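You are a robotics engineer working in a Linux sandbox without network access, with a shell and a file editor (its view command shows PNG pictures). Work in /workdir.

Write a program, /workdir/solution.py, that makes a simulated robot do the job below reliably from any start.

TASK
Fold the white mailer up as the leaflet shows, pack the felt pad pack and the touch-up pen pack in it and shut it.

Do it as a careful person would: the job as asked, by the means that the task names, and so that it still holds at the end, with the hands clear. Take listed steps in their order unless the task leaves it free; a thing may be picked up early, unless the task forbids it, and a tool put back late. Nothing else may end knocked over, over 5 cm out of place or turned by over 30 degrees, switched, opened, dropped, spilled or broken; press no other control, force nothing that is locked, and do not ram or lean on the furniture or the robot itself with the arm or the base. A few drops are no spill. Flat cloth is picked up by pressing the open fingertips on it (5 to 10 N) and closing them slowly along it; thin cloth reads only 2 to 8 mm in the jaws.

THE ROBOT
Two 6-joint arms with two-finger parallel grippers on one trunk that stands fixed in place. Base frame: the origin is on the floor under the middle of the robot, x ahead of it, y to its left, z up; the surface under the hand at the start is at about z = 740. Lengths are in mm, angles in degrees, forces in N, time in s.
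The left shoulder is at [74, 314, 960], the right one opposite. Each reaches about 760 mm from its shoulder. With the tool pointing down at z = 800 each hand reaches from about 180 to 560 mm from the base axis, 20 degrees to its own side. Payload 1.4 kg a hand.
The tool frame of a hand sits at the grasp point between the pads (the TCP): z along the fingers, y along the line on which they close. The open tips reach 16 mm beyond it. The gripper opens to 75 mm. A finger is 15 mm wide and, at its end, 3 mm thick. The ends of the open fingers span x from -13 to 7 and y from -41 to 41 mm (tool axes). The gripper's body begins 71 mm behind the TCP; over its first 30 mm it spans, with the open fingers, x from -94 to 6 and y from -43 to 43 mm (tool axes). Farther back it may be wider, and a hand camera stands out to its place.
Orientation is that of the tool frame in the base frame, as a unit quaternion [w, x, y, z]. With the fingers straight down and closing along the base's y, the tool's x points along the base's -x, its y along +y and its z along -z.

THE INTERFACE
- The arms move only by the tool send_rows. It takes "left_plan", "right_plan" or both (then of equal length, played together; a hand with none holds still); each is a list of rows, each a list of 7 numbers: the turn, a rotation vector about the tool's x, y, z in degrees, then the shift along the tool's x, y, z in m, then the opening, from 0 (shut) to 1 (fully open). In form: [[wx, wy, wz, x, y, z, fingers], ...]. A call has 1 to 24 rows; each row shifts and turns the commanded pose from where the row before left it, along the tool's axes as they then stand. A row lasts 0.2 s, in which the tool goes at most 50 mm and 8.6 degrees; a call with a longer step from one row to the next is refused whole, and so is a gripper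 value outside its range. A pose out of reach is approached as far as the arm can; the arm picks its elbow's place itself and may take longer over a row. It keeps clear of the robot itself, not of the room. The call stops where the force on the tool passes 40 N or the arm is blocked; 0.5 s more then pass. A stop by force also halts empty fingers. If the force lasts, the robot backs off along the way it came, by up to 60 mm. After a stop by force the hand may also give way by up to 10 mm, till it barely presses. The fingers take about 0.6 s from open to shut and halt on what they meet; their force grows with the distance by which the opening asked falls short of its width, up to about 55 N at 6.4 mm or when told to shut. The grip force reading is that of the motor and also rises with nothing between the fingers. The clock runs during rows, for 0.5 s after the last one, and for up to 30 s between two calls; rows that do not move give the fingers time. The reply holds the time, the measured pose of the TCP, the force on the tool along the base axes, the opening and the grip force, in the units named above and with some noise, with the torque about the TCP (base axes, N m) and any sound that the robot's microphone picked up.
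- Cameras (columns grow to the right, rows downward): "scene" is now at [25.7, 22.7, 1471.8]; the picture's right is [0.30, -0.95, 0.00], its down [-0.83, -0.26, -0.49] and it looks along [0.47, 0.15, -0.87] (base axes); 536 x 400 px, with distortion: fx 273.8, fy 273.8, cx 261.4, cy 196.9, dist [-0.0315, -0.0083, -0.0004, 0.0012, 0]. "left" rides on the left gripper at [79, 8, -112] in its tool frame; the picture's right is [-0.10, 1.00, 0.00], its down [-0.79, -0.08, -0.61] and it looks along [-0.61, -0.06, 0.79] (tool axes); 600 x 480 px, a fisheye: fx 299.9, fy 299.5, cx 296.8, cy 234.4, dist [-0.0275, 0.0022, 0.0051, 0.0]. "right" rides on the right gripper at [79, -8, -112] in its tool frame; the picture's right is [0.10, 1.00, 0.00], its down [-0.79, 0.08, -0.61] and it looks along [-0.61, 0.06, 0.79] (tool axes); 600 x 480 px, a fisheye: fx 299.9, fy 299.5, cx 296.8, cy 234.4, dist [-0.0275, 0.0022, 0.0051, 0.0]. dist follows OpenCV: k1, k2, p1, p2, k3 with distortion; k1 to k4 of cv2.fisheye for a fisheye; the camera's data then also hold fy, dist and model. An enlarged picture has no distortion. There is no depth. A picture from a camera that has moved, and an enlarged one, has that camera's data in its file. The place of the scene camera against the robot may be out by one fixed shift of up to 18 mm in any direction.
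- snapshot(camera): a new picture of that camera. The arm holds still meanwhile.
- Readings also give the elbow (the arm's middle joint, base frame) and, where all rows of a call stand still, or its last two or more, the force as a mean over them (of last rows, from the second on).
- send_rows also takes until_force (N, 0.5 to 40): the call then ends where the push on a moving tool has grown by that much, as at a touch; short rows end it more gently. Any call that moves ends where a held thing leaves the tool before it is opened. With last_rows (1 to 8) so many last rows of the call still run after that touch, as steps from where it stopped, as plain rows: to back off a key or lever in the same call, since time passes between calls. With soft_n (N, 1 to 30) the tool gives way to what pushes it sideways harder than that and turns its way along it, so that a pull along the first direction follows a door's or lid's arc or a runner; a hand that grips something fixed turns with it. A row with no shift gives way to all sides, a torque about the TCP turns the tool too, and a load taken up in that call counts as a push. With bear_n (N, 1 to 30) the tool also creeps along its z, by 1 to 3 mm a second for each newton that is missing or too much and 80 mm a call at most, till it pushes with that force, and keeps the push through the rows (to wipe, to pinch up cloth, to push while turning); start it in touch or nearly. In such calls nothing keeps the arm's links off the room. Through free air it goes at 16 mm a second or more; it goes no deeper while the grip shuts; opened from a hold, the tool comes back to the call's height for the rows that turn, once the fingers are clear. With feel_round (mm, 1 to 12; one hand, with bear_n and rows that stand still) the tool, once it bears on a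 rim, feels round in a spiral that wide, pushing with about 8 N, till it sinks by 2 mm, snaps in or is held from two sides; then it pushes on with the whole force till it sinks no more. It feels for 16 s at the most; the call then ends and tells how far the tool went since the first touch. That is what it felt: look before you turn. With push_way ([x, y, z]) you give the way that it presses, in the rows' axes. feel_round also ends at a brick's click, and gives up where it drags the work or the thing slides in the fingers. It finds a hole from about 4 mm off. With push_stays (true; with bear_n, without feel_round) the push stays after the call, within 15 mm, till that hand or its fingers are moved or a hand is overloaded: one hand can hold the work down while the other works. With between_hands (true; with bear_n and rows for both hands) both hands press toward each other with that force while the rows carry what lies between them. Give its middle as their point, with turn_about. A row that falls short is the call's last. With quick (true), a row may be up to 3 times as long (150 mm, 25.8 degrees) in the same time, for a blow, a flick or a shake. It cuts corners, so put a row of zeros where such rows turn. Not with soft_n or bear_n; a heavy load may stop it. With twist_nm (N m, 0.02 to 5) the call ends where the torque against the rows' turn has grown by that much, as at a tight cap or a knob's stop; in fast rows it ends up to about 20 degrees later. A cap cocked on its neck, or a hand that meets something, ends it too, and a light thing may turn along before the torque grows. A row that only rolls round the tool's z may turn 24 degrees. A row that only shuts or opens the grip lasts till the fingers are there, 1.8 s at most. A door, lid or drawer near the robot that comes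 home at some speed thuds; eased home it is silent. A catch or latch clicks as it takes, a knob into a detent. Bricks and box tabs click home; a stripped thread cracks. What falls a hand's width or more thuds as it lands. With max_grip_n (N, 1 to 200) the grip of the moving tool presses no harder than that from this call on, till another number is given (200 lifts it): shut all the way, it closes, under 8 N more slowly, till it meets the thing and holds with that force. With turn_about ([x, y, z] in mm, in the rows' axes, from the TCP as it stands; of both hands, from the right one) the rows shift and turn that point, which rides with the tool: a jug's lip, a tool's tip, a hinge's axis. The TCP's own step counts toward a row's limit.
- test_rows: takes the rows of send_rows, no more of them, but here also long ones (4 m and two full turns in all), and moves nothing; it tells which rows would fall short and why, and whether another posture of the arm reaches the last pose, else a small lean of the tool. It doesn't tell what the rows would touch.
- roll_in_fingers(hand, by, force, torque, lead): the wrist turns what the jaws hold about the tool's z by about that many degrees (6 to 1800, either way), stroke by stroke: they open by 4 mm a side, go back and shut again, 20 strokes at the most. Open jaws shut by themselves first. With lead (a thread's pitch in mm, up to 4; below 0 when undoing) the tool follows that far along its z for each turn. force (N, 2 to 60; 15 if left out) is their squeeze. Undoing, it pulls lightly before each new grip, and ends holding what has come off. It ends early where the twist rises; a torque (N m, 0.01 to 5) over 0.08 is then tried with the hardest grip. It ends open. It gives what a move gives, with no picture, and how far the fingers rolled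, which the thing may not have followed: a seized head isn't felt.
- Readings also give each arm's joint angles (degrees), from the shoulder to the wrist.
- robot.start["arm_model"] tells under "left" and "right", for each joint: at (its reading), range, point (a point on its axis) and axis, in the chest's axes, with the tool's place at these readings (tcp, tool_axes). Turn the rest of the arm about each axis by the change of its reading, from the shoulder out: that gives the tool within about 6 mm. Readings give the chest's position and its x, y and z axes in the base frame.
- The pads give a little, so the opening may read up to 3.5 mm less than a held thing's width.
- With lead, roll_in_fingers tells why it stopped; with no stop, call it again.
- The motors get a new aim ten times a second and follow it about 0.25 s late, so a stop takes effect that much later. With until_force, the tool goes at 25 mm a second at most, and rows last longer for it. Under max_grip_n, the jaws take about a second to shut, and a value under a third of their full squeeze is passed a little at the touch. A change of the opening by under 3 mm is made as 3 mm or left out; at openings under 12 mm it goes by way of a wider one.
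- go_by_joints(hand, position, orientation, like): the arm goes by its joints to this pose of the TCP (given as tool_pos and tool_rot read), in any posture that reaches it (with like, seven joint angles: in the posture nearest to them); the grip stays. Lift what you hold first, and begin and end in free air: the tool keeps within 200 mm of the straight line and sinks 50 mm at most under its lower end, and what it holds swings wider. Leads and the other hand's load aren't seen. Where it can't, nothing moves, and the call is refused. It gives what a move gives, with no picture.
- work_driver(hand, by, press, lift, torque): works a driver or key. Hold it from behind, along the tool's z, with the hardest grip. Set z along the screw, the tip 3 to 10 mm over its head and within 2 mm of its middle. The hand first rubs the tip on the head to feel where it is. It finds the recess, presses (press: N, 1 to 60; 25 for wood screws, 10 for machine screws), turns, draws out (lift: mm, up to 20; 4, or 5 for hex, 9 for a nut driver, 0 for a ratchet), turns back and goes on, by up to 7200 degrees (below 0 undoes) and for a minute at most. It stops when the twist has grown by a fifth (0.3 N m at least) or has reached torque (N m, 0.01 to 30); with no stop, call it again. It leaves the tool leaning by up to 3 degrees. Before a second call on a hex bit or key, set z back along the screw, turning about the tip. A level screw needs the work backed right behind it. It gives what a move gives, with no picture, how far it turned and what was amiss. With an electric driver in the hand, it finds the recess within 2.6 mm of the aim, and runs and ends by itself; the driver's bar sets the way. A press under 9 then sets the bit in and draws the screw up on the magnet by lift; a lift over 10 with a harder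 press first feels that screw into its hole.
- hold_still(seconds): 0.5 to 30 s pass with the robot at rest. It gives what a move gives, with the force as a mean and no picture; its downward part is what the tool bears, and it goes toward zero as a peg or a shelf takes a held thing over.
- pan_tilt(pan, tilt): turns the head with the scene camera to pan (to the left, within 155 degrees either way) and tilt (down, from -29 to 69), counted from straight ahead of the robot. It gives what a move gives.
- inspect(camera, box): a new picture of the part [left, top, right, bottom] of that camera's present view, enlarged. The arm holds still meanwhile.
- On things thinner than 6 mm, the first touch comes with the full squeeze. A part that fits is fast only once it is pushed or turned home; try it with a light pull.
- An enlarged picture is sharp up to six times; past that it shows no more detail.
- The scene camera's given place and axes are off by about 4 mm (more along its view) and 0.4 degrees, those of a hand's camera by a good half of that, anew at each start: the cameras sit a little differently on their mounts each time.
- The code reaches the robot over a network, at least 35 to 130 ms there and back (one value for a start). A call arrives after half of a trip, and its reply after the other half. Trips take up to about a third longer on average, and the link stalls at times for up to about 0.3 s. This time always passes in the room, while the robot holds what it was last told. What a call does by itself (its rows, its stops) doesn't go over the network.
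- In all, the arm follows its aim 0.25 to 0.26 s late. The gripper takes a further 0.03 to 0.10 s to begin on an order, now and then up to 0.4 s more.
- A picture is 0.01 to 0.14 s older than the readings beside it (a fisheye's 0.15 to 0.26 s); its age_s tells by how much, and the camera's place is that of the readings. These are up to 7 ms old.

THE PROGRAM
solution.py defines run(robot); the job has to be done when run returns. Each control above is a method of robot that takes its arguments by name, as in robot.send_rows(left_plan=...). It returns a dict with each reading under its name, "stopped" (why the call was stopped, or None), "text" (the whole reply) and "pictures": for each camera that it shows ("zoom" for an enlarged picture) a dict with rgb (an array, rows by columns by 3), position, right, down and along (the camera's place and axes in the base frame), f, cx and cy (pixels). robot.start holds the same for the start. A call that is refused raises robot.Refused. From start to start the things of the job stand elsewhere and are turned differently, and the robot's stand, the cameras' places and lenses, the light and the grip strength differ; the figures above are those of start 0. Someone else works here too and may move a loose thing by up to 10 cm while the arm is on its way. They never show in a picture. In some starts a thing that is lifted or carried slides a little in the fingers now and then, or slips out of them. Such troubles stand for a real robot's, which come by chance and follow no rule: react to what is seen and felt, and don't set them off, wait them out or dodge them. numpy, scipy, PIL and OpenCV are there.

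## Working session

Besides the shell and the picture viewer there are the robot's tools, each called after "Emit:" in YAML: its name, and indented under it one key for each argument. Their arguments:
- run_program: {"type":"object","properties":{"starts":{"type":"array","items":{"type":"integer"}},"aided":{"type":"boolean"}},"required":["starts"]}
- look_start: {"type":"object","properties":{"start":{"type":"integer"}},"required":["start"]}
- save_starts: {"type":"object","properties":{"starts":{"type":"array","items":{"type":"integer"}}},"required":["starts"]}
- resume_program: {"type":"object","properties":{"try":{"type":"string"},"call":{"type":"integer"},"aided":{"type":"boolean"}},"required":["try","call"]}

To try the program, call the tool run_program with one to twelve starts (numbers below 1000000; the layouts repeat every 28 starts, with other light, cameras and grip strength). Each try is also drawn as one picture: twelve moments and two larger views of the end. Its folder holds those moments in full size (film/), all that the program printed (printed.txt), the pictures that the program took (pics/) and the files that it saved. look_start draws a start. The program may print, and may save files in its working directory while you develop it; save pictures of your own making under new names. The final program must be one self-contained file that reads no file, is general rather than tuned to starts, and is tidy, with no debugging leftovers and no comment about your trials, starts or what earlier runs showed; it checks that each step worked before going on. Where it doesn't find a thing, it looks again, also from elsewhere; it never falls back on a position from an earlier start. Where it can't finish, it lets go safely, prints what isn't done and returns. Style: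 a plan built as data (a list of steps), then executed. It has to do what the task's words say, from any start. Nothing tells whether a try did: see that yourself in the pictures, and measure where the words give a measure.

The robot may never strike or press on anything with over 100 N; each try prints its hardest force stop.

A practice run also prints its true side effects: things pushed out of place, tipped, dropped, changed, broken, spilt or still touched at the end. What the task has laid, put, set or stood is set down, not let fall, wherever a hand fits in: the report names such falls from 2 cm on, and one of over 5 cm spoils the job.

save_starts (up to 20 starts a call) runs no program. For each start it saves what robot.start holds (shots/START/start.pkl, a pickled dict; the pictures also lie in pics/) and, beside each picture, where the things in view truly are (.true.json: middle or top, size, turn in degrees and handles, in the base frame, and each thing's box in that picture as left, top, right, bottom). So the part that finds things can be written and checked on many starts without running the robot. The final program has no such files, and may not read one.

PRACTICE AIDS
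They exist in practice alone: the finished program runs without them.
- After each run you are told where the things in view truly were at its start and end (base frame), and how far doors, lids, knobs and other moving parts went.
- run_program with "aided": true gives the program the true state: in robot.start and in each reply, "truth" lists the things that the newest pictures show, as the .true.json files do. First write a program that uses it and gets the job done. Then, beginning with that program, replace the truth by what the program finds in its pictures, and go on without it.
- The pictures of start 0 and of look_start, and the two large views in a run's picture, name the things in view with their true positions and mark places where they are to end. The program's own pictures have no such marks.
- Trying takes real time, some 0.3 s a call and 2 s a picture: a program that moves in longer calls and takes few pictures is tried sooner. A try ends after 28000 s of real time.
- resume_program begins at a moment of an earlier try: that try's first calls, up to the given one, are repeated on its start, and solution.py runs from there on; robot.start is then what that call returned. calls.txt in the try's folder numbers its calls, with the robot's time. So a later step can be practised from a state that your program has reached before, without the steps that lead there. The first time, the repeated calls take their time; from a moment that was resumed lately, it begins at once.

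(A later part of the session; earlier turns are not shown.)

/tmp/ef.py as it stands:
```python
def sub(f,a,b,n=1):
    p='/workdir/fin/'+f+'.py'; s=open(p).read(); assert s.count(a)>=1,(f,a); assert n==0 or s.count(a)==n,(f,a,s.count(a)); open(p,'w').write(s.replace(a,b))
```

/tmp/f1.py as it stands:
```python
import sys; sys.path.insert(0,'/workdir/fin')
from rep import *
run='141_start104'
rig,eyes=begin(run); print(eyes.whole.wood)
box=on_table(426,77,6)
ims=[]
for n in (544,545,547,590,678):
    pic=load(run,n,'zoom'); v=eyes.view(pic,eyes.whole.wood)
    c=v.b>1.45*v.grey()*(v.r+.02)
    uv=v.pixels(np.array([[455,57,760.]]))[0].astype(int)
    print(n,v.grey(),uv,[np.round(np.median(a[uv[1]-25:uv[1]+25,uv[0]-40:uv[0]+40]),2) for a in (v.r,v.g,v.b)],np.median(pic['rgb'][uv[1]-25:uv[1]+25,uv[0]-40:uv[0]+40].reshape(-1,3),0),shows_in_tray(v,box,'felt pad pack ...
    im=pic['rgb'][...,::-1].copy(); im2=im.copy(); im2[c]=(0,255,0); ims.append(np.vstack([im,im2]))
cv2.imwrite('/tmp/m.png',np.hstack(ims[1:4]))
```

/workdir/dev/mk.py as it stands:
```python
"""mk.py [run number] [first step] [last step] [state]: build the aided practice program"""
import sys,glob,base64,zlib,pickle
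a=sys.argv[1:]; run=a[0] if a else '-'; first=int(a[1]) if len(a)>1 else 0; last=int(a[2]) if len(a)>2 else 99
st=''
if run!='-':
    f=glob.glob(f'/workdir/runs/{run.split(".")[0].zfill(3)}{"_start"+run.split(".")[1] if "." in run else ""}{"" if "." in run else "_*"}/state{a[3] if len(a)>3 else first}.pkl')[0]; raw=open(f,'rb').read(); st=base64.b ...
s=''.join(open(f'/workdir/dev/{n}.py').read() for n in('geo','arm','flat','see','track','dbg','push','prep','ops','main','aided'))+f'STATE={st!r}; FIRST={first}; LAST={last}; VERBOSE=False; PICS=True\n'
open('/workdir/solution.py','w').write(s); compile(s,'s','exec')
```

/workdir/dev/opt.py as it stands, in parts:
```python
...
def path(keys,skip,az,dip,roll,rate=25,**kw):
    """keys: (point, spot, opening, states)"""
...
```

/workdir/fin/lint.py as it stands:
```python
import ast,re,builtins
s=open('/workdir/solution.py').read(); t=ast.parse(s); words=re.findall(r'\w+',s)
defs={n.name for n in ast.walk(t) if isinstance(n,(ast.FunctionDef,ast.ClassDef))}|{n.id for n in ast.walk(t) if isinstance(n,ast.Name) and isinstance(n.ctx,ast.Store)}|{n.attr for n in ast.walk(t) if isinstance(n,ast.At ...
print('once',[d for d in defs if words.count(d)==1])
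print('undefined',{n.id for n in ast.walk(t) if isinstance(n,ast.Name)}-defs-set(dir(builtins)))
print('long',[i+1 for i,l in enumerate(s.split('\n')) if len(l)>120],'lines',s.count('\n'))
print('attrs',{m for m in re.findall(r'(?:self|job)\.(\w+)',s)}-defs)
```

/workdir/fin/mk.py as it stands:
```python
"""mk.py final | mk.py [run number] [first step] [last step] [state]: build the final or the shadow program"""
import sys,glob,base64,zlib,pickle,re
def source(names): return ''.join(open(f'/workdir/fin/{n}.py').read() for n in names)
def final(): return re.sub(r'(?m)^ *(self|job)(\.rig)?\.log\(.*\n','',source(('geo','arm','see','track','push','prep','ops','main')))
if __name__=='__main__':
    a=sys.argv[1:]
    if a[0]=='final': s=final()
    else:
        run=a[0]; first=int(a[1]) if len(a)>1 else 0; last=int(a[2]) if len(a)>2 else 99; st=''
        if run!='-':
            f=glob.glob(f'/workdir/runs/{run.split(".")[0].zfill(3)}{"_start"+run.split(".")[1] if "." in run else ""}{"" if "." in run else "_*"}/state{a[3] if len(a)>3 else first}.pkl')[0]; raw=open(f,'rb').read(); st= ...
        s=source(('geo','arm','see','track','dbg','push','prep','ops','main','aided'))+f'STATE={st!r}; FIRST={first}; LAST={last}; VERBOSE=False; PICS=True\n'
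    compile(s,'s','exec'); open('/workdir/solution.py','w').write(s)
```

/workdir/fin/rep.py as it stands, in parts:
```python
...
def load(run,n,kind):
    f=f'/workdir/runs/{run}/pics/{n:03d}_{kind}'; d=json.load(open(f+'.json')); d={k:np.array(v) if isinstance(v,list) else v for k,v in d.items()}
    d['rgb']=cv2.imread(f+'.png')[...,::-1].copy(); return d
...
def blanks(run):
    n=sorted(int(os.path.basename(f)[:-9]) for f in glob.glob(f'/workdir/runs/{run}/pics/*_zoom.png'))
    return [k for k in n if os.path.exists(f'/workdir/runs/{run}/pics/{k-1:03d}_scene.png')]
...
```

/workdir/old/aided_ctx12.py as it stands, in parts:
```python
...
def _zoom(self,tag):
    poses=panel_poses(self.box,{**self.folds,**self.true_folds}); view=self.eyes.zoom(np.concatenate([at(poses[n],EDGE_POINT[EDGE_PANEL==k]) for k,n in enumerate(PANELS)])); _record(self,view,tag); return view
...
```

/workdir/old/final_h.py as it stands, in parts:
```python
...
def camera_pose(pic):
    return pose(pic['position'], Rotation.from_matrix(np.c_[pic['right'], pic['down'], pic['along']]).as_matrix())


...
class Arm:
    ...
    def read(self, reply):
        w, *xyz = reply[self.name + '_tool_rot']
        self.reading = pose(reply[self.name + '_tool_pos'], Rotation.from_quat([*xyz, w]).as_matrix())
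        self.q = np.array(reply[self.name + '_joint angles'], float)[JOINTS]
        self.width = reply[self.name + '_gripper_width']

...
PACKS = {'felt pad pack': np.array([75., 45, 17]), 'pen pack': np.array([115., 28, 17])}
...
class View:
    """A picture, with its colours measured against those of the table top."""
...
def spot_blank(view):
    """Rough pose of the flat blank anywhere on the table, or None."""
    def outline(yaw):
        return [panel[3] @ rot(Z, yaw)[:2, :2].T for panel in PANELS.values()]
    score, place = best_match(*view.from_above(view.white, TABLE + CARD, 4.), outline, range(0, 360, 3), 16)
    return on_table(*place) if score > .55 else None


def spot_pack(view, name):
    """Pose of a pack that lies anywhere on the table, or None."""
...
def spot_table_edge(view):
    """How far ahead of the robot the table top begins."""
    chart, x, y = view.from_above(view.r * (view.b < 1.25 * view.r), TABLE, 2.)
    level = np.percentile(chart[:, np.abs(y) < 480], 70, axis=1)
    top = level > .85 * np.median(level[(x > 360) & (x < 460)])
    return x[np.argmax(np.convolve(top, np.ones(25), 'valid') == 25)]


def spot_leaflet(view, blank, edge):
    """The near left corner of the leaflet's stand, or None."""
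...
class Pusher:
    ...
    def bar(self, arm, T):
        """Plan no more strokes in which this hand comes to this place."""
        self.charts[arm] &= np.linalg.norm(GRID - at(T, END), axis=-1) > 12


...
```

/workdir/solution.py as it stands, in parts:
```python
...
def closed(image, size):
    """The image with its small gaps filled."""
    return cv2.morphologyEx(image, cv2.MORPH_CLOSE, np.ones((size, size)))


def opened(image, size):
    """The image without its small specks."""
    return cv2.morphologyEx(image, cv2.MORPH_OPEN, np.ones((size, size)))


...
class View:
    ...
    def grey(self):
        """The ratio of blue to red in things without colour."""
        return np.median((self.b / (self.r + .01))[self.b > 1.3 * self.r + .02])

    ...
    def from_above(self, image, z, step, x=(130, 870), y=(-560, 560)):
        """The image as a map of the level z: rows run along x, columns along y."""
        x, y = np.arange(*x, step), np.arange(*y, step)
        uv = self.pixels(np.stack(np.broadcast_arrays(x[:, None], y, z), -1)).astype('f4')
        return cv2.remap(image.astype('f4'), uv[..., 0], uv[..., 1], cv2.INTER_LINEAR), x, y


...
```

```bash
cd /workdir && python - <<'E'
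import sys; sys.path.insert(0,'/tmp')
from ef import sub
sub('see','''"""The table top's colour. Warm light turns the room as brown, so what lies at the table's place sets the bar."""''','''"""The table top's colour. Warm light turns the whole room brown, so the table's own place sets the limit."""''')
E
python fin/mk.py final && python fin/lint.py; cat > /tmp/f7.py <<'E'
import sys; sys.path.insert(0,'/workdir/fin')
from rep import *
import rep
from multiprocessing import Pool
O={}; exec(open('/workdir/old/final_h.py').read(),O)
def d(a,b):
    if a is None or b is None: return ('-' if a is None else 'o')+('-' if b is None else 'n')
    return f'{np.linalg.norm(a[:2,3]-b[:2,3]):.1f}'
def cast(pic,t):
    w=View(pic,camera_pose(pic)).wood; m=w[2]/w[0]; p=dict(pic); p['rgb']=np.minimum(pic['rgb']*np.array([(m/t)**.5,1,(t/m)**.5]),255).astype('u1'); return p
def one(dd):
    run=os.path.basename(dd); n=blanks(run)[0]; pic=load(run,n-1,'scene'); C=camera_pose(pic); s=run[4:].ljust(9)
    vo=O['View'](pic,C); ref=[O['spot_blank'](vo)]+[O['spot_pack'](vo,k) for k in PACKS]; e=O['spot_table_edge'](vo); l=O['spot_leaflet'](vo,ref[0],e)
    for p in (pic,cast(pic,.47),cast(pic,.69)):
        v=View(p,C); got=[spot_blank(v)]+[spot_pack(v,k) for k in PACKS]; l2=spot_leaflet(v,ref[0],spot_table_edge(v))
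        s+=' | '+' '.join(d(a,b) for a,b in zip(ref,got))+f' e{spot_table_edge(v)-e:.0f} l{"None" if l2 is None or l is None else np.abs(l2-l).max().round()}'
    diff=[]
    for kind in ('left','right'):
        for f in sorted(glob.glob(f'{dd}/pics/*_{kind}.png'))[-3:]:
            p=load(run,int(os.path.basename(f)[:3]),kind); a,b=O['View'](p,camera_pose(p)),View(p,camera_pose(p)); diff.append(np.abs(a.wood/b.wood-1).max())
    return s+f' | hand {max(diff):.2f}'
if __name__=='__main__':
    ds=[x for x in sorted(glob.glob('/workdir/runs/13[89]_*')+glob.glob('/workdir/runs/141_*')) if os.path.isdir(x+'/pics')]
    print('\n'.join(Pool(6).map(one,ds)))
E
time python /tmp/f7.py; sed -i 's/rig,eyes=begin(run); print/rig,eyes=begin(run); eyes.whole=eyes.view(load(run,222,"scene")); print/' /tmp/f1.py; python /tmp/f1.py
```

```text
once []
undefined set()
long [] lines 2110
attrs set()
start72   | 0.0 0.0 0.0 e0 l0.0 | 0.0 0.0 0.0 e0 l0.0 | 0.0 0.0 0.0 e0 l0.0 | hand 0.11
start75   | 0.0 0.0 0.0 e0 l0.0 | 0.0 0.0 0.0 e0 l0.0 | 0.0 0.0 0.0 e0 l0.0 | hand 0.01
start76   | 0.0 0.0 0.0 e0 l0.0 | 0.0 0.0 0.2 e0 l3.0 | 0.0 0.0 0.0 e0 l0.0 | hand 0.02
start77   | 0.0 0.0 0.0 e0 l0.0 | 0.0 0.0 0.0 e0 l0.0 | 0.0 0.0 0.0 e0 l3.0 | hand 0.01
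start78   | 0.0 0.0 0.0 e0 l0.0 | 0.0 0.0 0.0 e0 l0.0 | 0.0 0.0 0.0 e0 l0.0 | hand 0.00
start79   | 0.0 0.0 0.0 e0 l0.0 | 0.0 0.0 0.0 e0 l3.0 | 0.0 0.0 0.0 e0 l3.0 | hand 0.00
start80   | 0.0 0.0 0.0 e0 l2.0 | 0.0 0.0 0.0 e0 l2.0 | 0.0 0.0 0.0 e0 l2.0 | hand 0.01
start81   | 0.0 0.0 0.0 e0 l0.0 | 0.0 0.3 0.0 e0 l0.0 | 0.0 0.2 0.0 e0 l0.0 | hand 0.02
start82   | 0.0 0.0 0.0 e0 l0.0 | 0.0 0.7 0.0 e0 l0.0 | 0.0 0.7 0.0 e0 l0.0 | hand 0.00
start83   | 0.0 0.0 0.7 e0 l3.0 | 0.0 0.0 0.0 e0 l3.0 | 0.0 0.0 0.9 e0 l3.0 | hand 0.03
start84   | 0.0 0.0 0.0 e0 l0.0 | 0.0 0.0 0.0 e0 l0.0 | 0.0 0.0 0.0 e0 l0.0 | hand 0.00
start85   | 0.0 0.0 0.2 e-2 l3.0 | 0.0 0.0 0.2 e-2 l3.0 | 0.0 0.0 0.2 e-2 l3.0 | hand 0.62
start86   | 0.0 0.9 0.0 e0 l0.0 | 0.0 0.9 0.0 e0 l0.0 | 0.0 0.9 0.0 e0 l0.0 | hand 0.17
start87   | 0.0 0.0 0.0 e0 l0.0 | 0.0 0.0 1.0 e0 l3.0 | 0.0 0.0 0.0 e0 l3.0 | hand 0.01
start88   | 0.0 0.0 0.0 e0 l0.0 | 0.0 0.0 0.0 e0 l0.0 | 0.0 0.0 0.0 e0 l0.0 | hand 0.12
start89   | 0.0 0.0 0.0 e0 l0.0 | 0.0 0.0 0.0 e0 l0.0 | 0.0 0.0 0.0 e0 l0.0 | hand 0.01
start90   | 0.0 0.0 0.0 e0 l0.0 | 0.0 0.0 0.2 e0 l3.0 | 0.0 0.0 0.0 e0 l0.0 | hand 0.01
start91   | 0.0 0.0 0.0 e0 l3.0 | 0.0 0.0 0.0 e0 l3.0 | 0.0 0.0 0.0 e0 l3.0 | hand 0.00
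start92   | 0.0 0.0 0.0 e0 l0.0 | 0.0 0.7 0.0 e0 l0.0 | 0.0 0.0 0.0 e2 l0.0 | hand 0.01
start93   | 0.0 0.0 0.0 e0 l0.0 | 0.0 0.0 0.0 e0 l0.0 | 0.0 0.2 0.0 e0 l0.0 | hand 0.00
start94   | 0.0 0.0 0.0 e0 l0.0 | 0.0 0.0 0.0 e0 l0.0 | 0.0 0.0 0.0 e0 l0.0 | hand 0.03
start95   | 0.0 0.0 0.0 e0 l0.0 | 0.0 0.0 0.0 e0 l0.0 | 0.0 0.0 0.0 e0 l0.0 | hand 0.04
start96   | 0.0 0.0 0.0 e0 l0.0 | 0.0 0.0 0.0 e0 l0.0 | 0.0 0.0 0.0 e0 l0.0 | hand 0.02
start97   | 0.0 0.0 0.0 e0 l0.0 | 0.0 0.0 0.0 e0 l0.0 | 0.0 0.0 0.0 e0 l0.0 | hand 0.00
start100  | 0.0 0.0 0.0 e0 l0.0 | 0.0 0.0 0.0 e0 l0.0 | 0.0 0.0 0.0 e0 l3.0 | hand 0.01
start101  | 0.0 0.0 0.0 e0 l0.0 | 0.0 0.0 0.7 e0 l3.0 | 0.0 0.0 0.0 e0 l0.0 | hand 0.00
start102  | 0.0 0.0 0.0 e0 l0.0 | 0.0 0.0 0.7 e0 l3.0 | 0.0 0.0 0.7 e0 l0.0 | hand 0.00
start103  | 0.0 0.0 0.0 e0 l0.0 | 0.0 0.0 0.0 e0 l0.0 | 0.0 0.0 0.0 e0 l0.0 | hand 0.00
start104  | 0.0 0.0 1.0 e0 lNone | 0.0 0.0 0.7 e0 lNone | 0.0 0.0 0.7 e0 lNone | hand 0.19
start105  | 0.0 0.0 0.0 e0 l0.0 | 0.0 0.0 0.0 e0 l2.0 | 0.0 0.0 0.2 e0 l0.0 | hand 0.03
start108  | 0.0 0.0 0.0 e0 l0.0 | 0.0 0.7 0.0 e0 l6.0 | 0.0 0.0 0.0 e0 l0.0 | hand 0.02
start118  | 0.0 0.0 0.0 e0 l3.0 | 0.0 0.0 0.0 e0 l3.0 | 0.0 0.0 0.0 e0 l3.0 | hand 0.04
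start122  | 0.0 0.0 0.0 e0 l0.0 | 0.0 0.2 0.0 e0 l3.0 | 0.0 0.0 0.0 e0 l3.0 | hand 0.01
start144  | 0.0 0.0 0.0 e2 l0.0 | 0.0 0.0 1.0 e2 l3.0 | 0.0 0.0 0.0 e2 l1.0 | hand 0.01
start98   | 0.0 0.0 0.0 e0 l2.0 | 0.0 0.0 0.0 e0 l0.0 | 0.0 0.0 0.0 e0 l1.0 | hand 0.01
start99   | 0.0 0.0 0.0 e0 l0.0 | 0.0 0.0 0.0 e0 l3.0 | 0.0 0.0 0.0 e0 l3.0 | hand 0.00
[168.6 122.7  85. ]
544 1.4699091 [245 259] [np.float32(0.96), np.float32(1.18), np.float32(1.53)] [162. 146. 130.] True
545 1.478 [254 180] [np.float32(0.98), np.float32(1.21), np.float32(1.56)] [166. 149. 133.] True
547 1.4786386 [254 181] [np.float32(1.0), np.float32(1.24), np.float32(1.59)] [170. 152. 136.] True
590 1.4684505 [314 134] [np.float32(0.38), np.float32(0.53), np.float32(0.81)] [52. 63. 68.] True
678 1.4772148 [332 211] [np.float32(0.46), np.float32(0.6), np.float32(0.82)] [73. 68. 69.] True
real	0m47.875s
user	1m32.445s
sys	0m1.741s
```

```bash
cd /workdir && cat > /tmp/f8.py <<'E'
import sys; sys.path.insert(0,'/workdir/fin')
from rep import *
O={}; exec(open('/workdir/old/final_h.py').read(),O)
pic=load('141_start104',4,'scene'); C=camera_pose(pic); vo=O['View'](pic,C); v=View(pic,C); b=spot_blank(v)
print('leaflet old',O['spot_leaflet'](vo,b,O['spot_table_edge'](vo)),'new',spot_leaflet(v,b,spot_table_edge(v)))
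ims=[]
for run in ('138_start85','139_start86','138_start72','139_start88','141_start104'):
    best=(0,)
    for kind in ('left','right'):
        for f in sorted(glob.glob(f'/workdir/runs/{run}/pics/*_{kind}.png'))[-3:]:
            n=int(os.path.basename(f)[:3]); p=load(run,n,kind); a,b=O['View'](p,camera_pose(p)),View(p,camera_pose(p)); e=np.abs(a.wood/b.wood-1).max()
            if e>best[0]: best=(e,n,kind,a,b,p)
    e,n,kind,a,b,p=best; print(run,n,kind,a.wood.round(),b.wood.round(),[[None if T is None else T[:2,3].round() for T in (O['spot_pack'](a,k),spot_pack(b,k))] for k in PACKS])
    im=p['rgb'].copy(); im[:60,:60]=a.wood; im[:60,60:120]=b.wood; ims.append(cv2.resize(im[...,::-1],None,fx=.5,fy=.5))
cv2.imwrite('/tmp/m.png',np.hstack(ims))
E
python /tmp/f8.py
```

```text
leaflet old None new [637. -98.]
138_start85 282 right [179. 158. 125.] [141. 112.  77.] [[None, None], [None, None]]
139_start86 213 right [155. 123.  97.] [148. 114.  83.] [[None, None], [None, None]]
138_start72 228 right [176. 139. 106.] [168. 131.  96.] [[None, None], [None, None]]
139_start88 441 right [220. 161. 113.] [201. 145. 101.] [[None, None], [None, None]]
141_start104 666 left [194. 147. 115.] [199. 140.  96.] [[None, None], [None, None]]
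```

View /tmp/m.png

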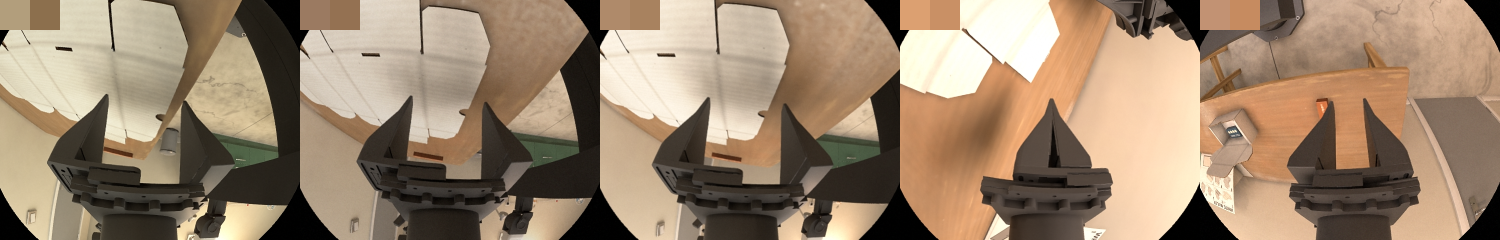

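```bash
cd /workdir && cat > /tmp/f9.py <<'E'
import sys; sys.path.insert(0,'/workdir/fin')
from rep import *
from multiprocessing import Pool
def one(dd):
    run=os.path.basename(dd); n=[b for b in blanks(run) if b<330][-1]; pic=load(run,n-1,'scene'); wood=View(pic,camera_pose(pic)).wood; F=[];P=[]
    zs=sorted(int(os.path.basename(f)[:-9]) for f in glob.glob(dd+'/pics/*_zoom.png'))
    for k in zs:
        if k-1 not in zs and k-2 not in zs or k<n+100: continue
        p=load(run,k,'zoom'); v=View(p,camera_pose(p),wood)
        for c,L,A in ((v.b>1.45*v.grey()*(v.r+.02),F,75*45),(v.green<.84,P,115*28)):
            ch=v.from_above(c,760,1.,(300,620),(-100,230))[0]>.5; L.append(opened(closed(ch.astype('u1'),5),4).sum()/A)
    return run[4:].ljust(9)+' felt '+' '.join(f'{x:.2f}' for x in F[-6:])+'  pen '+' '.join(f'{x:.2f}' for x in P[-6:])
if __name__=='__main__':
    ds=[x for x in sorted(glob.glob('/workdir/runs/13[89]_*')+glob.glob('/workdir/runs/141_*')) if os.path.isdir(x+'/pics')]
    print('\n'.join(Pool(6).map(one,ds)))
E
python /tmp/f9.py 2>/dev/null; cp solution.py old/final_i.py
```

```text
start72   felt 0.62 0.63 0.08 0.00 0.00 0.00  pen 0.00 0.88 0.83 0.18 0.00 0.00
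start75   felt 0.62 0.65 0.10 0.00  pen 0.00 0.85 0.82 0.20
start76   felt 0.62 0.69 0.13 0.09 0.00 0.00  pen 0.00 0.89 0.82 0.84 0.07 0.00
start77   felt 0.00 0.74 0.72 0.08 0.00 0.00  pen 0.00 0.00 0.96 0.84 0.30 0.00
start78   felt 0.73 0.75 0.05 0.05 0.00  pen 0.00 0.95 0.92 0.92 0.00
start79   felt 0.63 0.03 0.02 0.00 0.00 0.00  pen 0.84 0.75 0.80 0.20 0.11 0.00
start80   felt 0.75 0.76 0.18 0.13 0.00 0.00  pen 0.00 0.94 0.94 0.87 0.17 0.00
start81   felt 0.60 0.63 0.00 0.00  pen 0.00 0.88 0.32 0.00
start82   felt 0.74 0.78 0.00 0.00  pen 0.00 0.92 0.39 0.00
start83   felt 0.00 0.00 0.00 0.00 0.00 0.00  pen 0.14 0.00 0.42 0.00 0.00 0.00
start84   felt 0.81 0.73 0.24 0.00  pen 0.00 0.86 0.90 0.00
start85   felt 0.60 0.59 0.07 0.00 0.00  pen 0.00 0.93 0.84 0.25 0.00
start86   felt 0.64 0.62 0.10 0.00 0.00  pen 0.00 0.91 0.89 0.24 0.00
start87   felt 0.70 0.75 0.10 0.00 0.00  pen 0.00 0.89 0.90 0.25 0.00
start88   felt 0.00 0.00 0.00 0.00  pen 0.00 0.00 0.00 0.00
start89   felt 0.08 0.00 0.00 0.00 0.00 0.00  pen 0.84 0.10 0.00 0.34 0.00 0.00
start90   felt   pen 
start91   felt 0.00 0.00 0.00 0.00 0.00 0.00  pen 0.08 0.10 0.00 0.00 0.00 0.00
start92   felt 0.62 0.67 0.05 0.00 0.00  pen 0.00 0.86 0.85 0.14 0.00
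start93   felt 0.56 0.59 0.14 0.00 0.00 0.00  pen 0.00 0.79 0.76 0.10 0.05 0.00
start94   felt   pen 
start95   felt 0.71 0.75 0.00 0.00  pen 0.00 0.98 0.38 0.00
start96   felt 0.65 0.69 0.05 0.02 0.00 0.00  pen 0.00 0.85 0.78 0.50 0.01 0.00
start97   felt 0.70 0.72 0.09 0.08 0.00 0.00  pen 0.00 0.91 0.79 0.88 0.21 0.00
start100  felt 0.68 0.73 0.14 0.00 0.00  pen 0.00 1.02 0.95 0.57 0.00
start101  felt 0.65 0.65 0.12 0.00 0.00  pen 0.00 0.88 0.86 0.29 0.00
start102  felt 0.70 0.11 0.10 0.00 0.00 0.00  pen 0.91 0.80 0.90 0.00 0.00 0.00
start103  felt 0.00 0.00 0.00 0.00 0.00 0.00  pen 0.51 0.00 0.43 0.00 0.00 0.00
start104  felt 0.64 0.62 0.64 0.62 0.63 0.61  pen 0.00 0.00 0.00 0.00 0.00 0.00
start105  felt 0.78 0.79 0.10 0.00 0.00 0.00  pen 0.00 0.89 0.68 0.08 0.10 0.00
start108  felt 0.71 0.00 0.00 0.00 0.00 0.00  pen 0.83 0.73 0.77 0.27 0.11 0.00
start118  felt 0.69 0.68 0.11 0.00  pen 0.00 0.79 0.82 0.00
start122  felt 0.65 0.68 0.12 0.00 0.00  pen 0.00 0.91 0.86 0.17 0.00
start144  felt 0.75 0.78 0.12 0.00 0.00  pen 0.00 0.91 0.88 0.25 0.00
start98   felt 0.65 0.70 0.04 0.00 0.00  pen 0.00 0.88 0.80 0.25 0.00
start99   felt 0.74 0.80 0.19 0.00 0.00  pen 0.00 0.94 0.83 0.22 0.00
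```

Emit:
run_program:
  starts: [104,106,107,109,110,111,112,113,114,115,117,132]

```text
start 104: the program ran to its end; ended at 1308 s after 597 calls; force stops 0; side effects: none; picture: runs/142_start104/film.png
truly, at the start (base frame, mm): white mailer middle [528.0, 43.0, 741.0], turned 40.0 degrees; felt pad pack middle [432.0, -225.0, 748.0], turned 134.0 degrees; white mailer inside top [525.0, 46.0, 743.0], turned 40.0 degrees; touch-up pen pack middle [622.0, 403.0, 748.0], turned 130.0 degrees; white mailer tuck flap middle [378.0, 224.0, 741.0], turned to -0.0 degrees (shut 90.0, open 0.0); white mailer left inner wall middle [384.0, -75.0, 741.0], turned to -0.0 degrees (shut 90.0, open 0.0); white mailer right lid wing middle [505.0, 232.0, 741.0], turned to 0.0 degrees (shut 90.0, open 0.0); white mailer lid middle [426.0, 166.0, 741.0], turned to -0.0 degrees (shut 90.0, open 0.0)
truly, at the end (base frame, mm): white mailer middle [453.0, 29.0, 741.0], turned -93.0 degrees; touch-up pen pack middle [443.0, 30.0, 751.0], turned 84.0 degrees; white mailer left front ear middle [430.0, 120.0, 769.0], turned to 89.5 degrees (shut 90.0, open 0.0); white mailer left wall top middle [459.0, 119.0, 800.0], turned to 79.8 degrees (shut 90.0, open 0.0); white mailer left outer wall middle [459.0, 122.0, 771.0], turned to 89.6 degrees (shut 90.0, open 0.0); white mailer left inner wall middle [459.0, 115.0, 773.0], turned to 99.4 degrees (shut 90.0, open 0.0); white mailer left lid wing middle [459.0, 110.0, 776.0], turned to 90.8 degrees (shut 90.0, open 0.0); white mailer right wall top middle [448.0, -61.0, 800.0], turned to 80.1 degrees (shut 90.0, open 0.0); white mailer right front ear middle [419.0, -59.0, 769.0], turned to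 89.5 degrees (shut 90.0, open 0.0); white mailer front wall middle [402.0, 32.0, 770.0], turned to 89.2 degrees (shut 90.0, open 0.0); white mailer tuck flap middle [405.0, 32.0, 769.0], turned to 88.1 degrees (shut 90.0, open 0.0); white mailer right outer wall middle [448.0, -65.0, 771.0], turned to 89.6 degrees (shut 90.0, open 0.0)
truly, parts that move: white mailer tuck flap turns from 90 (shut) to 0 (open) degrees: -0 at the start, -0 to 145 on the way, 88.1 at the end; white mailer left inner wall turns from 90 (shut) to 0 (open) degrees: -0 at the start, -0 to 110.2 on the way, 99.4 at the end; white mailer right lid wing turns from 90 (shut) to 0 (open) degrees: 0 at the start, 0 to 154.6 on the way, 90.6 at the end; white mailer lid turns from 90 (shut) to 0 (open) degrees: -0 at the start, -3.1 to 91.4 on the way, 91.4 at the end; white mailer left lid wing turns from 90 (shut) to 0 (open) degrees: 0 at the start, -15 to 155.2 on the way, 90.8 at the end; white mailer back wall turns from 90 (shut) to 0 (open) degrees: -0 at the start, -0 to 147.5 on the way, 91.2 at the end; white mailer right back ear turns from 90 (shut) to 0 (open) degrees: 0 at the start, -27.4 to 172 on the way, 89.5 at the end; white mailer left wall top turns from 90 (shut) to 0 (open) degrees: -0 at the start, -0.1 to 98.4 on the way, 79.8 at the end
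pack the felt pad pack: the felt pad pack was moved, or the fingers missed it
The mailer is folded, packed and shut.

start 106: the program ran to its end; ended at 1137 s after 486 calls; force stops 0; side effects: none; picture: runs/142_start106/film.png
truly, at the start (base frame, mm): white mailer middle [418.0, 59.0, 741.0], turned -148.0 degrees; felt pad pack middle [377.0, -323.0, 748.0], turned -72.0 degrees; white mailer inside top [420.0, 56.0, 743.0], turned -148.0 degrees; touch-up pen pack middle [374.0, 270.0, 748.0], turned -19.0 degrees; white mailer front wall middle [375.0, 127.0, 741.0], turned to 0.0 degrees (shut 90.0, open 0.0); white mailer right lid wing middle [415.0, -131.0, 741.0], turned to 0.0 degrees (shut 90.0, open 0.0); white mailer right back ear middle [365.0, -68.0, 741.0], turned to 0.0 degrees (shut 90.0, open 0.0); white mailer left front ear middle [471.0, 186.0, 741.0], turned to -0.0 degrees (shut 90.0, open 0.0); white mailer right front ear middle [281.0, 67.0, 741.0], turned to -0.0 degrees (shut 90.0, open 0.0); white mailer right wall top middle [287.0, -23.0, 741.0], turned to -0.0 degrees (shut 90.0, open 0.0); white mailer right inner wall middle [260.0, -40.0, 741.0], turned to -0.0 degrees (shut 90.0, open 0.0); white mailer right outer wall middle [314.0, -6.0, 741.0], turned to -0.0 degrees (shut 90.0, open 0.0); white mailer lid middle [503.0, -76.0, 741.0], turned to -0.0 degrees (shut 90.0, open 0.0); white mailer left outer wall middle [522.0, 124.0, 741.0], turned to -0.0 degrees (shut 90.0, open 0.0); white mailer back wall middle [461.0, -9.0, 741.0], turned to -0.0 degrees (shut 90.0, open 0.0); white mailer tuck flap middle [542.0, -140.0, 741.0], turned to -0.0 degrees (shut 90.0, open 0.0)
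truly, at the end (base frame, mm): white mailer middle [413.0, 34.0, 741.0], turned -91.0 degrees; touch-up pen pack middle [398.0, 31.0, 751.0], turned -91.0 degrees; white mailer left wall top middle [415.0, 125.0, 800.0], turned to 81.0 degrees (shut 90.0, open 0.0); white mailer left front ear middle [385.0, 125.0, 769.0], turned to 89.5 degrees (shut 90.0, open 0.0); white mailer left outer wall middle [415.0, 128.0, 771.0], turned to 89.6 degrees (shut 90.0, open 0.0); mailer leaflet middle [613.0, -414.0, 873.0], turned -95.0 degrees; white mailer left inner wall middle [414.0, 121.0, 772.0], turned to 98.2 degrees (shut 90.0, open 0.0); white mailer left lid wing middle [415.0, 117.0, 776.0], turned to 89.0 degrees (shut 90.0, open 0.0); white mailer right wall top middle [412.0, -56.0, 800.0], turned to 81.8 degrees (shut 90.0, open 0.0); white mailer right front ear middle [382.0, -55.0, 769.0], turned to 89.5 degrees (shut 90.0, open 0.0); white mailer right outer wall middle [412.0, -59.0, 771.0], turned to 89.6 degrees (shut 90.0, open 0.0); white mailer right inner wall middle [412.0, -52.0, 772.0], turned to 97.5 degrees (shut 90.0, open 0.0); white mailer front wall middle [361.0, 35.0, 770.0], turned to 89.2 degrees (shut 90.0, open 0.0); white mailer right lid wing middle [413.0, -48.0, 776.0], turned to 89.0 degrees (shut 90.0, open 0.0); white mailer tuck flap middle [364.0, 35.0, 769.0], turned to 88.2 degrees (shut 90.0, open 0.0)
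truly, parts that move: white mailer front wall turns from 90 (shut) to 0 (open) degrees: 0 at the start, 0 to 146.1 on the way, 89.2 at the end; white mailer right lid wing turns from 90 (shut) to 0 (open) degrees: 0 at the start, 0 to 147.4 on the way, 89 at the end; white mailer right back ear turns from 90 (shut) to 0 (open) degrees: 0 at the start, -26.8 to 172 on the way, 89.5 at the end; white mailer left front ear turns from 90 (shut) to 0 (open) degrees: -0 at the start, -27.3 to 172 on the way, 89.5 at the end; white mailer right front ear turns from 90 (shut) to 0 (open) degrees: -0 at the start, -27.3 to 172 on the way, 89.5 at the end; white mailer right wall top turns from 90 (shut) to 0 (open) degrees: -0 at the start, -0.5 to 98.1 on the way, 81.8 at the end; white mailer right inner wall turns from 90 (shut) to 0 (open) degrees: -0 at the start, -0 to 110.5 on the way, 97.5 at the end; white mailer right outer wall turns from 90 (shut) to 0 (open) degrees: -0 at the start, -0.8 to 90.6 on the way, 89.6 at the end
The mailer is folded, packed and shut.

start 107: the program ran to its end; ended at 1377 s after 621 calls; force stops 0; side effects: none; picture: runs/142_start107/film.png
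truly, at the start (base frame, mm): white mailer middle [459.0, 16.0, 741.0], turned 54.0 degrees; felt pad pack middle [537.0, -256.0, 748.0], turned -166.0 degrees; white mailer inside top [456.0, 18.0, 743.0], turned 54.0 degrees; touch-up pen pack middle [506.0, 362.0, 748.0], turned 94.0 degrees; white mailer lid middle [330.0, 109.0, 741.0], turned to -0.0 degrees (shut 90.0, open 0.0); white mailer tuck flap middle [269.0, 153.0, 741.0], turned to -0.0 degrees (shut 90.0, open 0.0); white mailer right lid wing middle [391.0, 193.0, 741.0], turned to 0.0 degrees (shut 90.0, open 0.0); white mailer left lid wing middle [270.0, 26.0, 741.0], turned to 0.0 degrees (shut 90.0, open 0.0); white mailer back wall middle [394.0, 63.0, 741.0], turned to -0.0 degrees (shut 90.0, open 0.0); white mailer right back ear middle [461.0, 153.0, 741.0], turned to 0.0 degrees (shut 90.0, open 0.0); white mailer left back ear middle [329.0, -29.0, 741.0], turned to 0.0 degrees (shut 90.0, open 0.0); white mailer right outer wall middle [531.0, 115.0, 741.0], turned to -0.0 degrees (shut 90.0, open 0.0); white mailer left outer wall middle [388.0, -84.0, 741.0], turned to -0.0 degrees (shut 90.0, open 0.0); white mailer right wall top middle [550.0, 141.0, 741.0], turned to -0.0 degrees (shut 90.0, open 0.0); white mailer left wall top middle [369.0, -110.0, 741.0], turned to -0.0 degrees (shut 90.0, open 0.0); white mailer right inner wall middle [569.0, 167.0, 741.0], turned to -0.0 degrees (shut 90.0, open 0.0)
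truly, at the end (base frame, mm): white mailer middle [431.0, 62.0, 741.0], turned -83.0 degrees; white mailer inside top [435.0, 63.0, 743.0], turned -83.0 degrees; touch-up pen pack middle [413.0, 57.0, 751.0], turned 95.0 degrees; white mailer left wall top middle [420.0, 152.0, 800.0], turned to 80.4 degrees (shut 90.0, open 0.0); white mailer left front ear middle [391.0, 149.0, 769.0], turned to 89.5 degrees (shut 90.0, open 0.0); white mailer left outer wall middle [420.0, 155.0, 771.0], turned to 89.6 degrees (shut 90.0, open 0.0); white mailer left inner wall middle [421.0, 148.0, 772.0], turned to 98.8 degrees (shut 90.0, open 0.0); white mailer left lid wing middle [422.0, 144.0, 776.0], turned to 90.7 degrees (shut 90.0, open 0.0); white mailer front wall middle [379.0, 56.0, 770.0], turned to 89.3 degrees (shut 90.0, open 0.0); white mailer tuck flap middle [382.0, 57.0, 769.0], turned to 88.1 degrees (shut 90.0, open 0.0); white mailer lid middle [431.0, 62.0, 797.0], turned to 91.4 degrees (shut 90.0, open 0.0)
truly, parts that move: white mailer lid turns from 90 (shut) to 0 (open) degrees: -0 at the start, -28.1 to 91.4 on the way, 91.4 at the end; white mailer tuck flap turns from 90 (shut) to 0 (open) degrees: -0 at the start, -0 to 148.1 on the way, 88.1 at the end; white mailer right lid wing turns from 90 (shut) to 0 (open) degrees: 0 at the start, 0 to 150.1 on the way, 89 at the end; white mailer left lid wing turns from 90 (shut) to 0 (open) degrees: 0 at the start, -15.5 to 155.4 on the way, 90.7 at the end; white mailer back wall turns from 90 (shut) to 0 (open) degrees: -0 at the start, -0 to 147.8 on the way, 91.2 at the end; white mailer right back ear turns from 90 (shut) to 0 (open) degrees: 0 at the start, -27.8 to 172 on the way, 89.5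 at the end; white mailer left back ear turns from 90 (shut) to 0 (open) degrees: 0 at the start, -27.8 to 169.9 on the way, 89.5 at the end; white mailer right outer wall turns from 90 (shut) to 0 (open) degrees: -0 at the start, -0.6 to 90.3 on the way, 89.6 at the end
lay the felt pad pack aside: the felt pad pack was moved, or the fingers missed it
shut the lid: the tuck does not go into the tray
shut the lid: the tuck does not go into the tray
The mailer is folded, packed and shut.

start 109: the program ran to its end; ended at 1140 s after 467 calls; force stops 0; side effects: none; picture: runs/142_start109/film.png
truly, at the start (base frame, mm): white mailer middle [404.0, 122.0, 741.0], turned -93.0 degrees; felt pad pack middle [363.0, -170.0, 748.0], turned 97.0 degrees; white mailer inside top [408.0, 122.0, 743.0], turned -93.0 degrees; touch-up pen pack middle [538.0, 334.0, 748.0], turned -76.0 degrees; white mailer right front ear middle [319.0, 14.0, 741.0], turned to -0.0 degrees (shut 90.0, open 0.0); white mailer right wall top middle [396.0, -33.0, 741.0], turned to -0.0 degrees (shut 90.0, open 0.0); white mailer right inner wall middle [394.0, -64.0, 741.0], turned to -0.0 degrees (shut 90.0, open 0.0); white mailer right outer wall middle [398.0, 0.0, 741.0], turned to -0.0 degrees (shut 90.0, open 0.0); white mailer front wall middle [324.0, 126.0, 741.0], turned to 0.0 degrees (shut 90.0, open 0.0); white mailer right back ear middle [477.0, 5.0, 741.0], turned to 0.0 degrees (shut 90.0, open 0.0); white mailer back wall middle [485.0, 118.0, 741.0], turned to -0.0 degrees (shut 90.0, open 0.0); white mailer left front ear middle [331.0, 238.0, 741.0], turned to -0.0 degrees (shut 90.0, open 0.0); white mailer right lid wing middle [558.0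, 11.0, 741.0], turned to 0.0 degrees (shut 90.0, open 0.0); white mailer left outer wall middle [411.0, 244.0, 741.0], turned to -0.0 degrees (shut 90.0, open 0.0); white mailer lid middle [564.0, 113.0, 741.0], turned to -0.0 degrees (shut 90.0, open 0.0); white mailer left inner wall middle [414.0, 308.0, 741.0], turned to -0.0 degrees (shut 90.0, open 0.0)
truly, at the end (base frame, mm): white mailer middle [447.0, 41.0, 741.0], turned -88.0 degrees; touch-up pen pack middle [432.0, 44.0, 751.0], turned -89.0 degrees; white mailer left wall top middle [444.0, 132.0, 800.0], turned to 81.2 degrees (shut 90.0, open 0.0); white mailer left front ear middle [414.0, 131.0, 769.0], turned to 89.5 degrees (shut 90.0, open 0.0); white mailer left outer wall middle [444.0, 135.0, 771.0], turned to 89.6 degrees (shut 90.0, open 0.0); white mailer left inner wall middle [444.0, 128.0, 772.0], turned to 98.0 degrees (shut 90.0, open 0.0); white mailer left lid wing middle [445.0, 124.0, 776.0], turned to 89.0 degrees (shut 90.0, open 0.0); white mailer front wall middle [395.0, 40.0, 770.0], turned to 89.2 degrees (shut 90.0, open 0.0); white mailer tuck flap middle [398.0, 40.0, 769.0], turned to 88.1 degrees (shut 90.0, open 0.0); white mailer lid middle [447.0, 41.0, 797.0], turned to 91.4 degrees (shut 90.0, open 0.0)
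truly, parts that move: white mailer right front ear turns from 90 (shut) to 0 (open) degrees: -0 at the start, -24.7 to 172 on the way, 89.5 at the end; white mailer right wall top turns from 90 (shut) to 0 (open) degrees: -0 at the start, -0.4 to 98.2 on the way, 81.1 at the end; white mailer right inner wall turns from 90 (shut) to 0 (open) degrees: -0 at the start, -0 to 110.5 on the way, 98.1 at the end; white mailer right outer wall turns from 90 (shut) to 0 (open) degrees: -0 at the start, -0.5 to 90.6 on the way, 89.6 at the end; white mailer front wall turns from 90 (shut) to 0 (open) degrees: 0 at the start, 0 to 145.2 on the way, 89.2 at the end; white mailer right back ear turns from 90 (shut) to 0 (open) degrees: 0 at the start, -27.8 to 172 on the way, 89.5 at the end; white mailer back wall turns from 90 (shut) to 0 (open) degrees: -0 at the start, -0 to 147.9 on the way, 91.2 at the end; white mailer left front ear turns from 90 (shut) to 0 (open) degrees: -0 at the start, -24.7 to 172 on the way, 89.5 at the end
The mailer is folded, packed and shut.

start 110: the program ran to its end; ended at 1254 s after 554 calls; force stops 0; side effects: none; picture: runs/142_start110/film.png
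truly, at the start (base frame, mm): white mailer middle [468.0, -56.0, 741.0], turned -69.0 degrees; felt pad pack middle [444.0, -317.0, 748.0], turned 25.0 degrees; white mailer inside top [471.0, -55.0, 743.0], turned -69.0 degrees; touch-up pen pack middle [365.0, 221.0, 748.0], turned -68.0 degrees; white mailer front wall middle [393.0, -86.0, 741.0], turned to 0.0 degrees (shut 90.0, open 0.0); white mailer right front ear middle [435.0, -190.0, 741.0], turned to -0.0 degrees (shut 90.0, open 0.0); white mailer left front ear middle [353.0, 19.0, 741.0], turned to -0.0 degrees (shut 90.0, open 0.0); white mailer left inner wall middle [399.0, 117.0, 741.0], turned to -0.0 degrees (shut 90.0, open 0.0); white mailer left wall top middle [411.0, 88.0, 741.0], turned to -0.0 degrees (shut 90.0, open 0.0); white mailer left outer wall middle [423.0, 58.0, 741.0], turned to -0.0 degrees (shut 90.0, open 0.0); white mailer right outer wall middle [512.0, -170.0, 741.0], turned to -0.0 degrees (shut 90.0, open 0.0); white mailer right wall top middle [524.0, -200.0, 741.0], turned to -0.0 degrees (shut 90.0, open 0.0); white mailer right inner wall middle [536.0, -230.0, 741.0], turned to -0.0 degrees (shut 90.0, open 0.0); white mailer left back ear middle [500.0, 77.0, 741.0], turned to 0.0 degrees (shut 90.0, open 0.0); white mailer right back ear middle [582.0, -132.0, 741.0], turned to 0.0 degrees (shut 90.0, open 0.0); white mailer back wall middle [543.0, -27.0, 741.0], turned to -0.0 degrees (shut 90.0, open 0.0)
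truly, at the end (base frame, mm): white mailer middle [458.0, 12.0, 741.0], turned -88.0 degrees; touch-up pen pack middle [443.0, 10.0, 751.0], turned -90.0 degrees; white mailer left wall top middle [455.0, 103.0, 800.0], turned to 82.4 degrees (shut 90.0, open 0.0); white mailer left front ear middle [426.0, 102.0, 769.0], turned to 89.4 degrees (shut 90.0, open 0.0); white mailer left outer wall middle [455.0, 106.0, 771.0], turned to 89.6 degrees (shut 90.0, open 0.0); white mailer left inner wall middle [455.0, 99.0, 772.0], turned to 96.8 degrees (shut 90.0, open 0.0); white mailer left lid wing middle [456.0, 95.0, 776.0], turned to 89.5 degrees (shut 90.0, open 0.0); white mailer right front ear middle [431.0, -79.0, 769.0], turned to 89.4 degrees (shut 90.0, open 0.0); white mailer right wall top middle [461.0, -78.0, 800.0], turned to 82.8 degrees (shut 90.0, open 0.0); white mailer right outer wall middle [461.0, -81.0, 771.0], turned to 89.6 degrees (shut 90.0, open 0.0); white mailer right inner wall middle [460.0, -74.0, 772.0], turned to 96.4 degrees (shut 90.0, open 0.0); white mailer right lid wing middle [461.0, -70.0, 776.0], turned to 89.0 degrees (shut 90.0, open 0.0)
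truly, parts that move: white mailer front wall turns from 90 (shut) to 0 (open) degrees: 0 at the start, 0 to 144.2 on the way, 89.3 at the end; white mailer right front ear turns from 90 (shut) to 0 (open) degrees: -0 at the start, -22.1 to 172 on the way, 89.4 at the end; white mailer left front ear turns from 90 (shut) to 0 (open) degrees: -0 at the start, -22.1 to 172 on the way, 89.4 at the end; white mailer left inner wall turns from 90 (shut) to 0 (open) degrees: -0 at the start, -0 to 110.7 on the way, 96.8 at the end; white mailer left wall top turns from 90 (shut) to 0 (open) degrees: -0 at the start, -0 to 98.5 on the way, 82.4 at the end; white mailer left outer wall turns from 90 (shut) to 0 (open) degrees: -0 at the start, -0 to 90.5 on the way, 89.6 at the end; white mailer right outer wall turns from 90 (shut) to 0 (open) degrees: -0 at the start, -0.8 to 90.6 on the way, 89.6 at the end; white mailer right wall top turns from 90 (shut) to 0 (open) degrees: -0 at the start, -0.5 to 97.9 on the way, 82.8 at the end
pack the pen pack: the pen pack was moved, or the fingers missed it
The mailer is folded, packed and shut.

start 111: the program ran to its end; ended at 1151 s after 485 calls; force stops 0; side effects: none; picture: runs/142_start111/film.png
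truly, at the start (base frame, mm): white mailer middle [474.0, -61.0, 741.0], turned -66.0 degrees; felt pad pack middle [463.0, -412.0, 748.0], turned 52.0 degrees; white mailer inside top [477.0, -60.0, 743.0], turned -66.0 degrees; touch-up pen pack middle [605.0, 278.0, 748.0], turned -159.0 degrees; white mailer right front ear middle [447.0, -196.0, 741.0], turned to -0.0 degrees (shut 90.0, open 0.0); white mailer front wall middle [400.0, -94.0, 741.0], turned to 0.0 degrees (shut 90.0, open 0.0); white mailer right outer wall middle [523.0, -173.0, 741.0], turned to -0.0 degrees (shut 90.0, open 0.0); white mailer right wall top middle [536.0, -203.0, 741.0], turned to -0.0 degrees (shut 90.0, open 0.0); white mailer right inner wall middle [549.0, -232.0, 741.0], turned to -0.0 degrees (shut 90.0, open 0.0); white mailer right back ear middle [592.0, -132.0, 741.0], turned to 0.0 degrees (shut 90.0, open 0.0); white mailer left front ear middle [356.0, 9.0, 741.0], turned to -0.0 degrees (shut 90.0, open 0.0); white mailer back wall middle [548.0, -29.0, 741.0], turned to -0.0 degrees (shut 90.0, open 0.0); white mailer left outer wall middle [424.0, 51.0, 741.0], turned to -0.0 degrees (shut 90.0, open 0.0); white mailer right lid wing middle [662.0, -91.0, 741.0], turned to 0.0 degrees (shut 90.0, open 0.0); white mailer left wall top middle [411.0, 80.0, 741.0], turned to -0.0 degrees (shut 90.0, open 0.0); white mailer left back ear middle [501.0, 73.0, 741.0], turned to 0.0 degrees (shut 90.0, open 0.0)
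truly, at the end (base frame, mm): white mailer middle [442.0, 22.0, 741.0], turned -87.0 degrees; touch-up pen pack middle [430.0, 19.0, 751.0], turned 92.0 degrees; white mailer left wall top middle [438.0, 112.0, 800.0], turned to 81.2 degrees (shut 90.0, open 0.0); white mailer left front ear middle [408.0, 111.0, 769.0], turned to 89.5 degrees (shut 90.0, open 0.0); white mailer left outer wall middle [437.0, 116.0, 771.0], turned to 89.6 degrees (shut 90.0, open 0.0); white mailer left inner wall middle [438.0, 109.0, 772.0], turned to 98.0 degrees (shut 90.0, open 0.0); white mailer left lid wing middle [439.0, 105.0, 776.0], turned to 89.0 degrees (shut 90.0, open 0.0); white mailer right wall top middle [447.0, -68.0, 799.0], turned to 93.5 degrees (shut 90.0, open 0.0); white mailer right outer wall middle [447.0, -71.0, 771.0], turned to 89.5 degrees (shut 90.0, open 0.0); white mailer right inner wall middle [447.0, -64.0, 771.0], turned to 85.8 degrees (shut 90.0, open 0.0); white mailer right lid wing middle [448.0, -60.0, 776.0], turned to 89.8 degrees (shut 90.0, open 0.0)
truly, parts that move: white mailer right front ear turns from 90 (shut) to 0 (open) degrees: -0 at the start, -24.5 to 172 on the way, 89.5 at the end; white mailer front wall turns from 90 (shut) to 0 (open) degrees: 0 at the start, 0 to 145.1 on the way, 89.3 at the end; white mailer right outer wall turns from 90 (shut) to 0 (open) degrees: -0 at the start, -0.5 to 90.6 on the way, 89.5 at the end; white mailer right wall top turns from 90 (shut) to 0 (open) degrees: -0 at the start, -0.6 to 98.5 on the way, 93.5 at the end; white mailer right inner wall turns from 90 (shut) to 0 (open) degrees: -0 at the start, -0.5 to 104.6 on the way, 85.8 at the end; white mailer right back ear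 turns from 90 (shut) to 0 (open) degrees: 0 at the start, -24.8 to 172 on the way, 89.5 at the end; white mailer left front ear turns from 90 (shut) to 0 (open) degrees: -0 at the start, -24.5 to 172 on the way, 89.5 at the end; white mailer back wall turns from 90 (shut) to 0 (open) degrees: -0 at the start, -0 to 146.7 on the way, 91.2 at the end
The mailer is folded, packed and shut.

start 112: the program ran to its end; ended at 1189 s after 536 calls; force stops 0; side effects: none; picture: runs/142_start112/film.png
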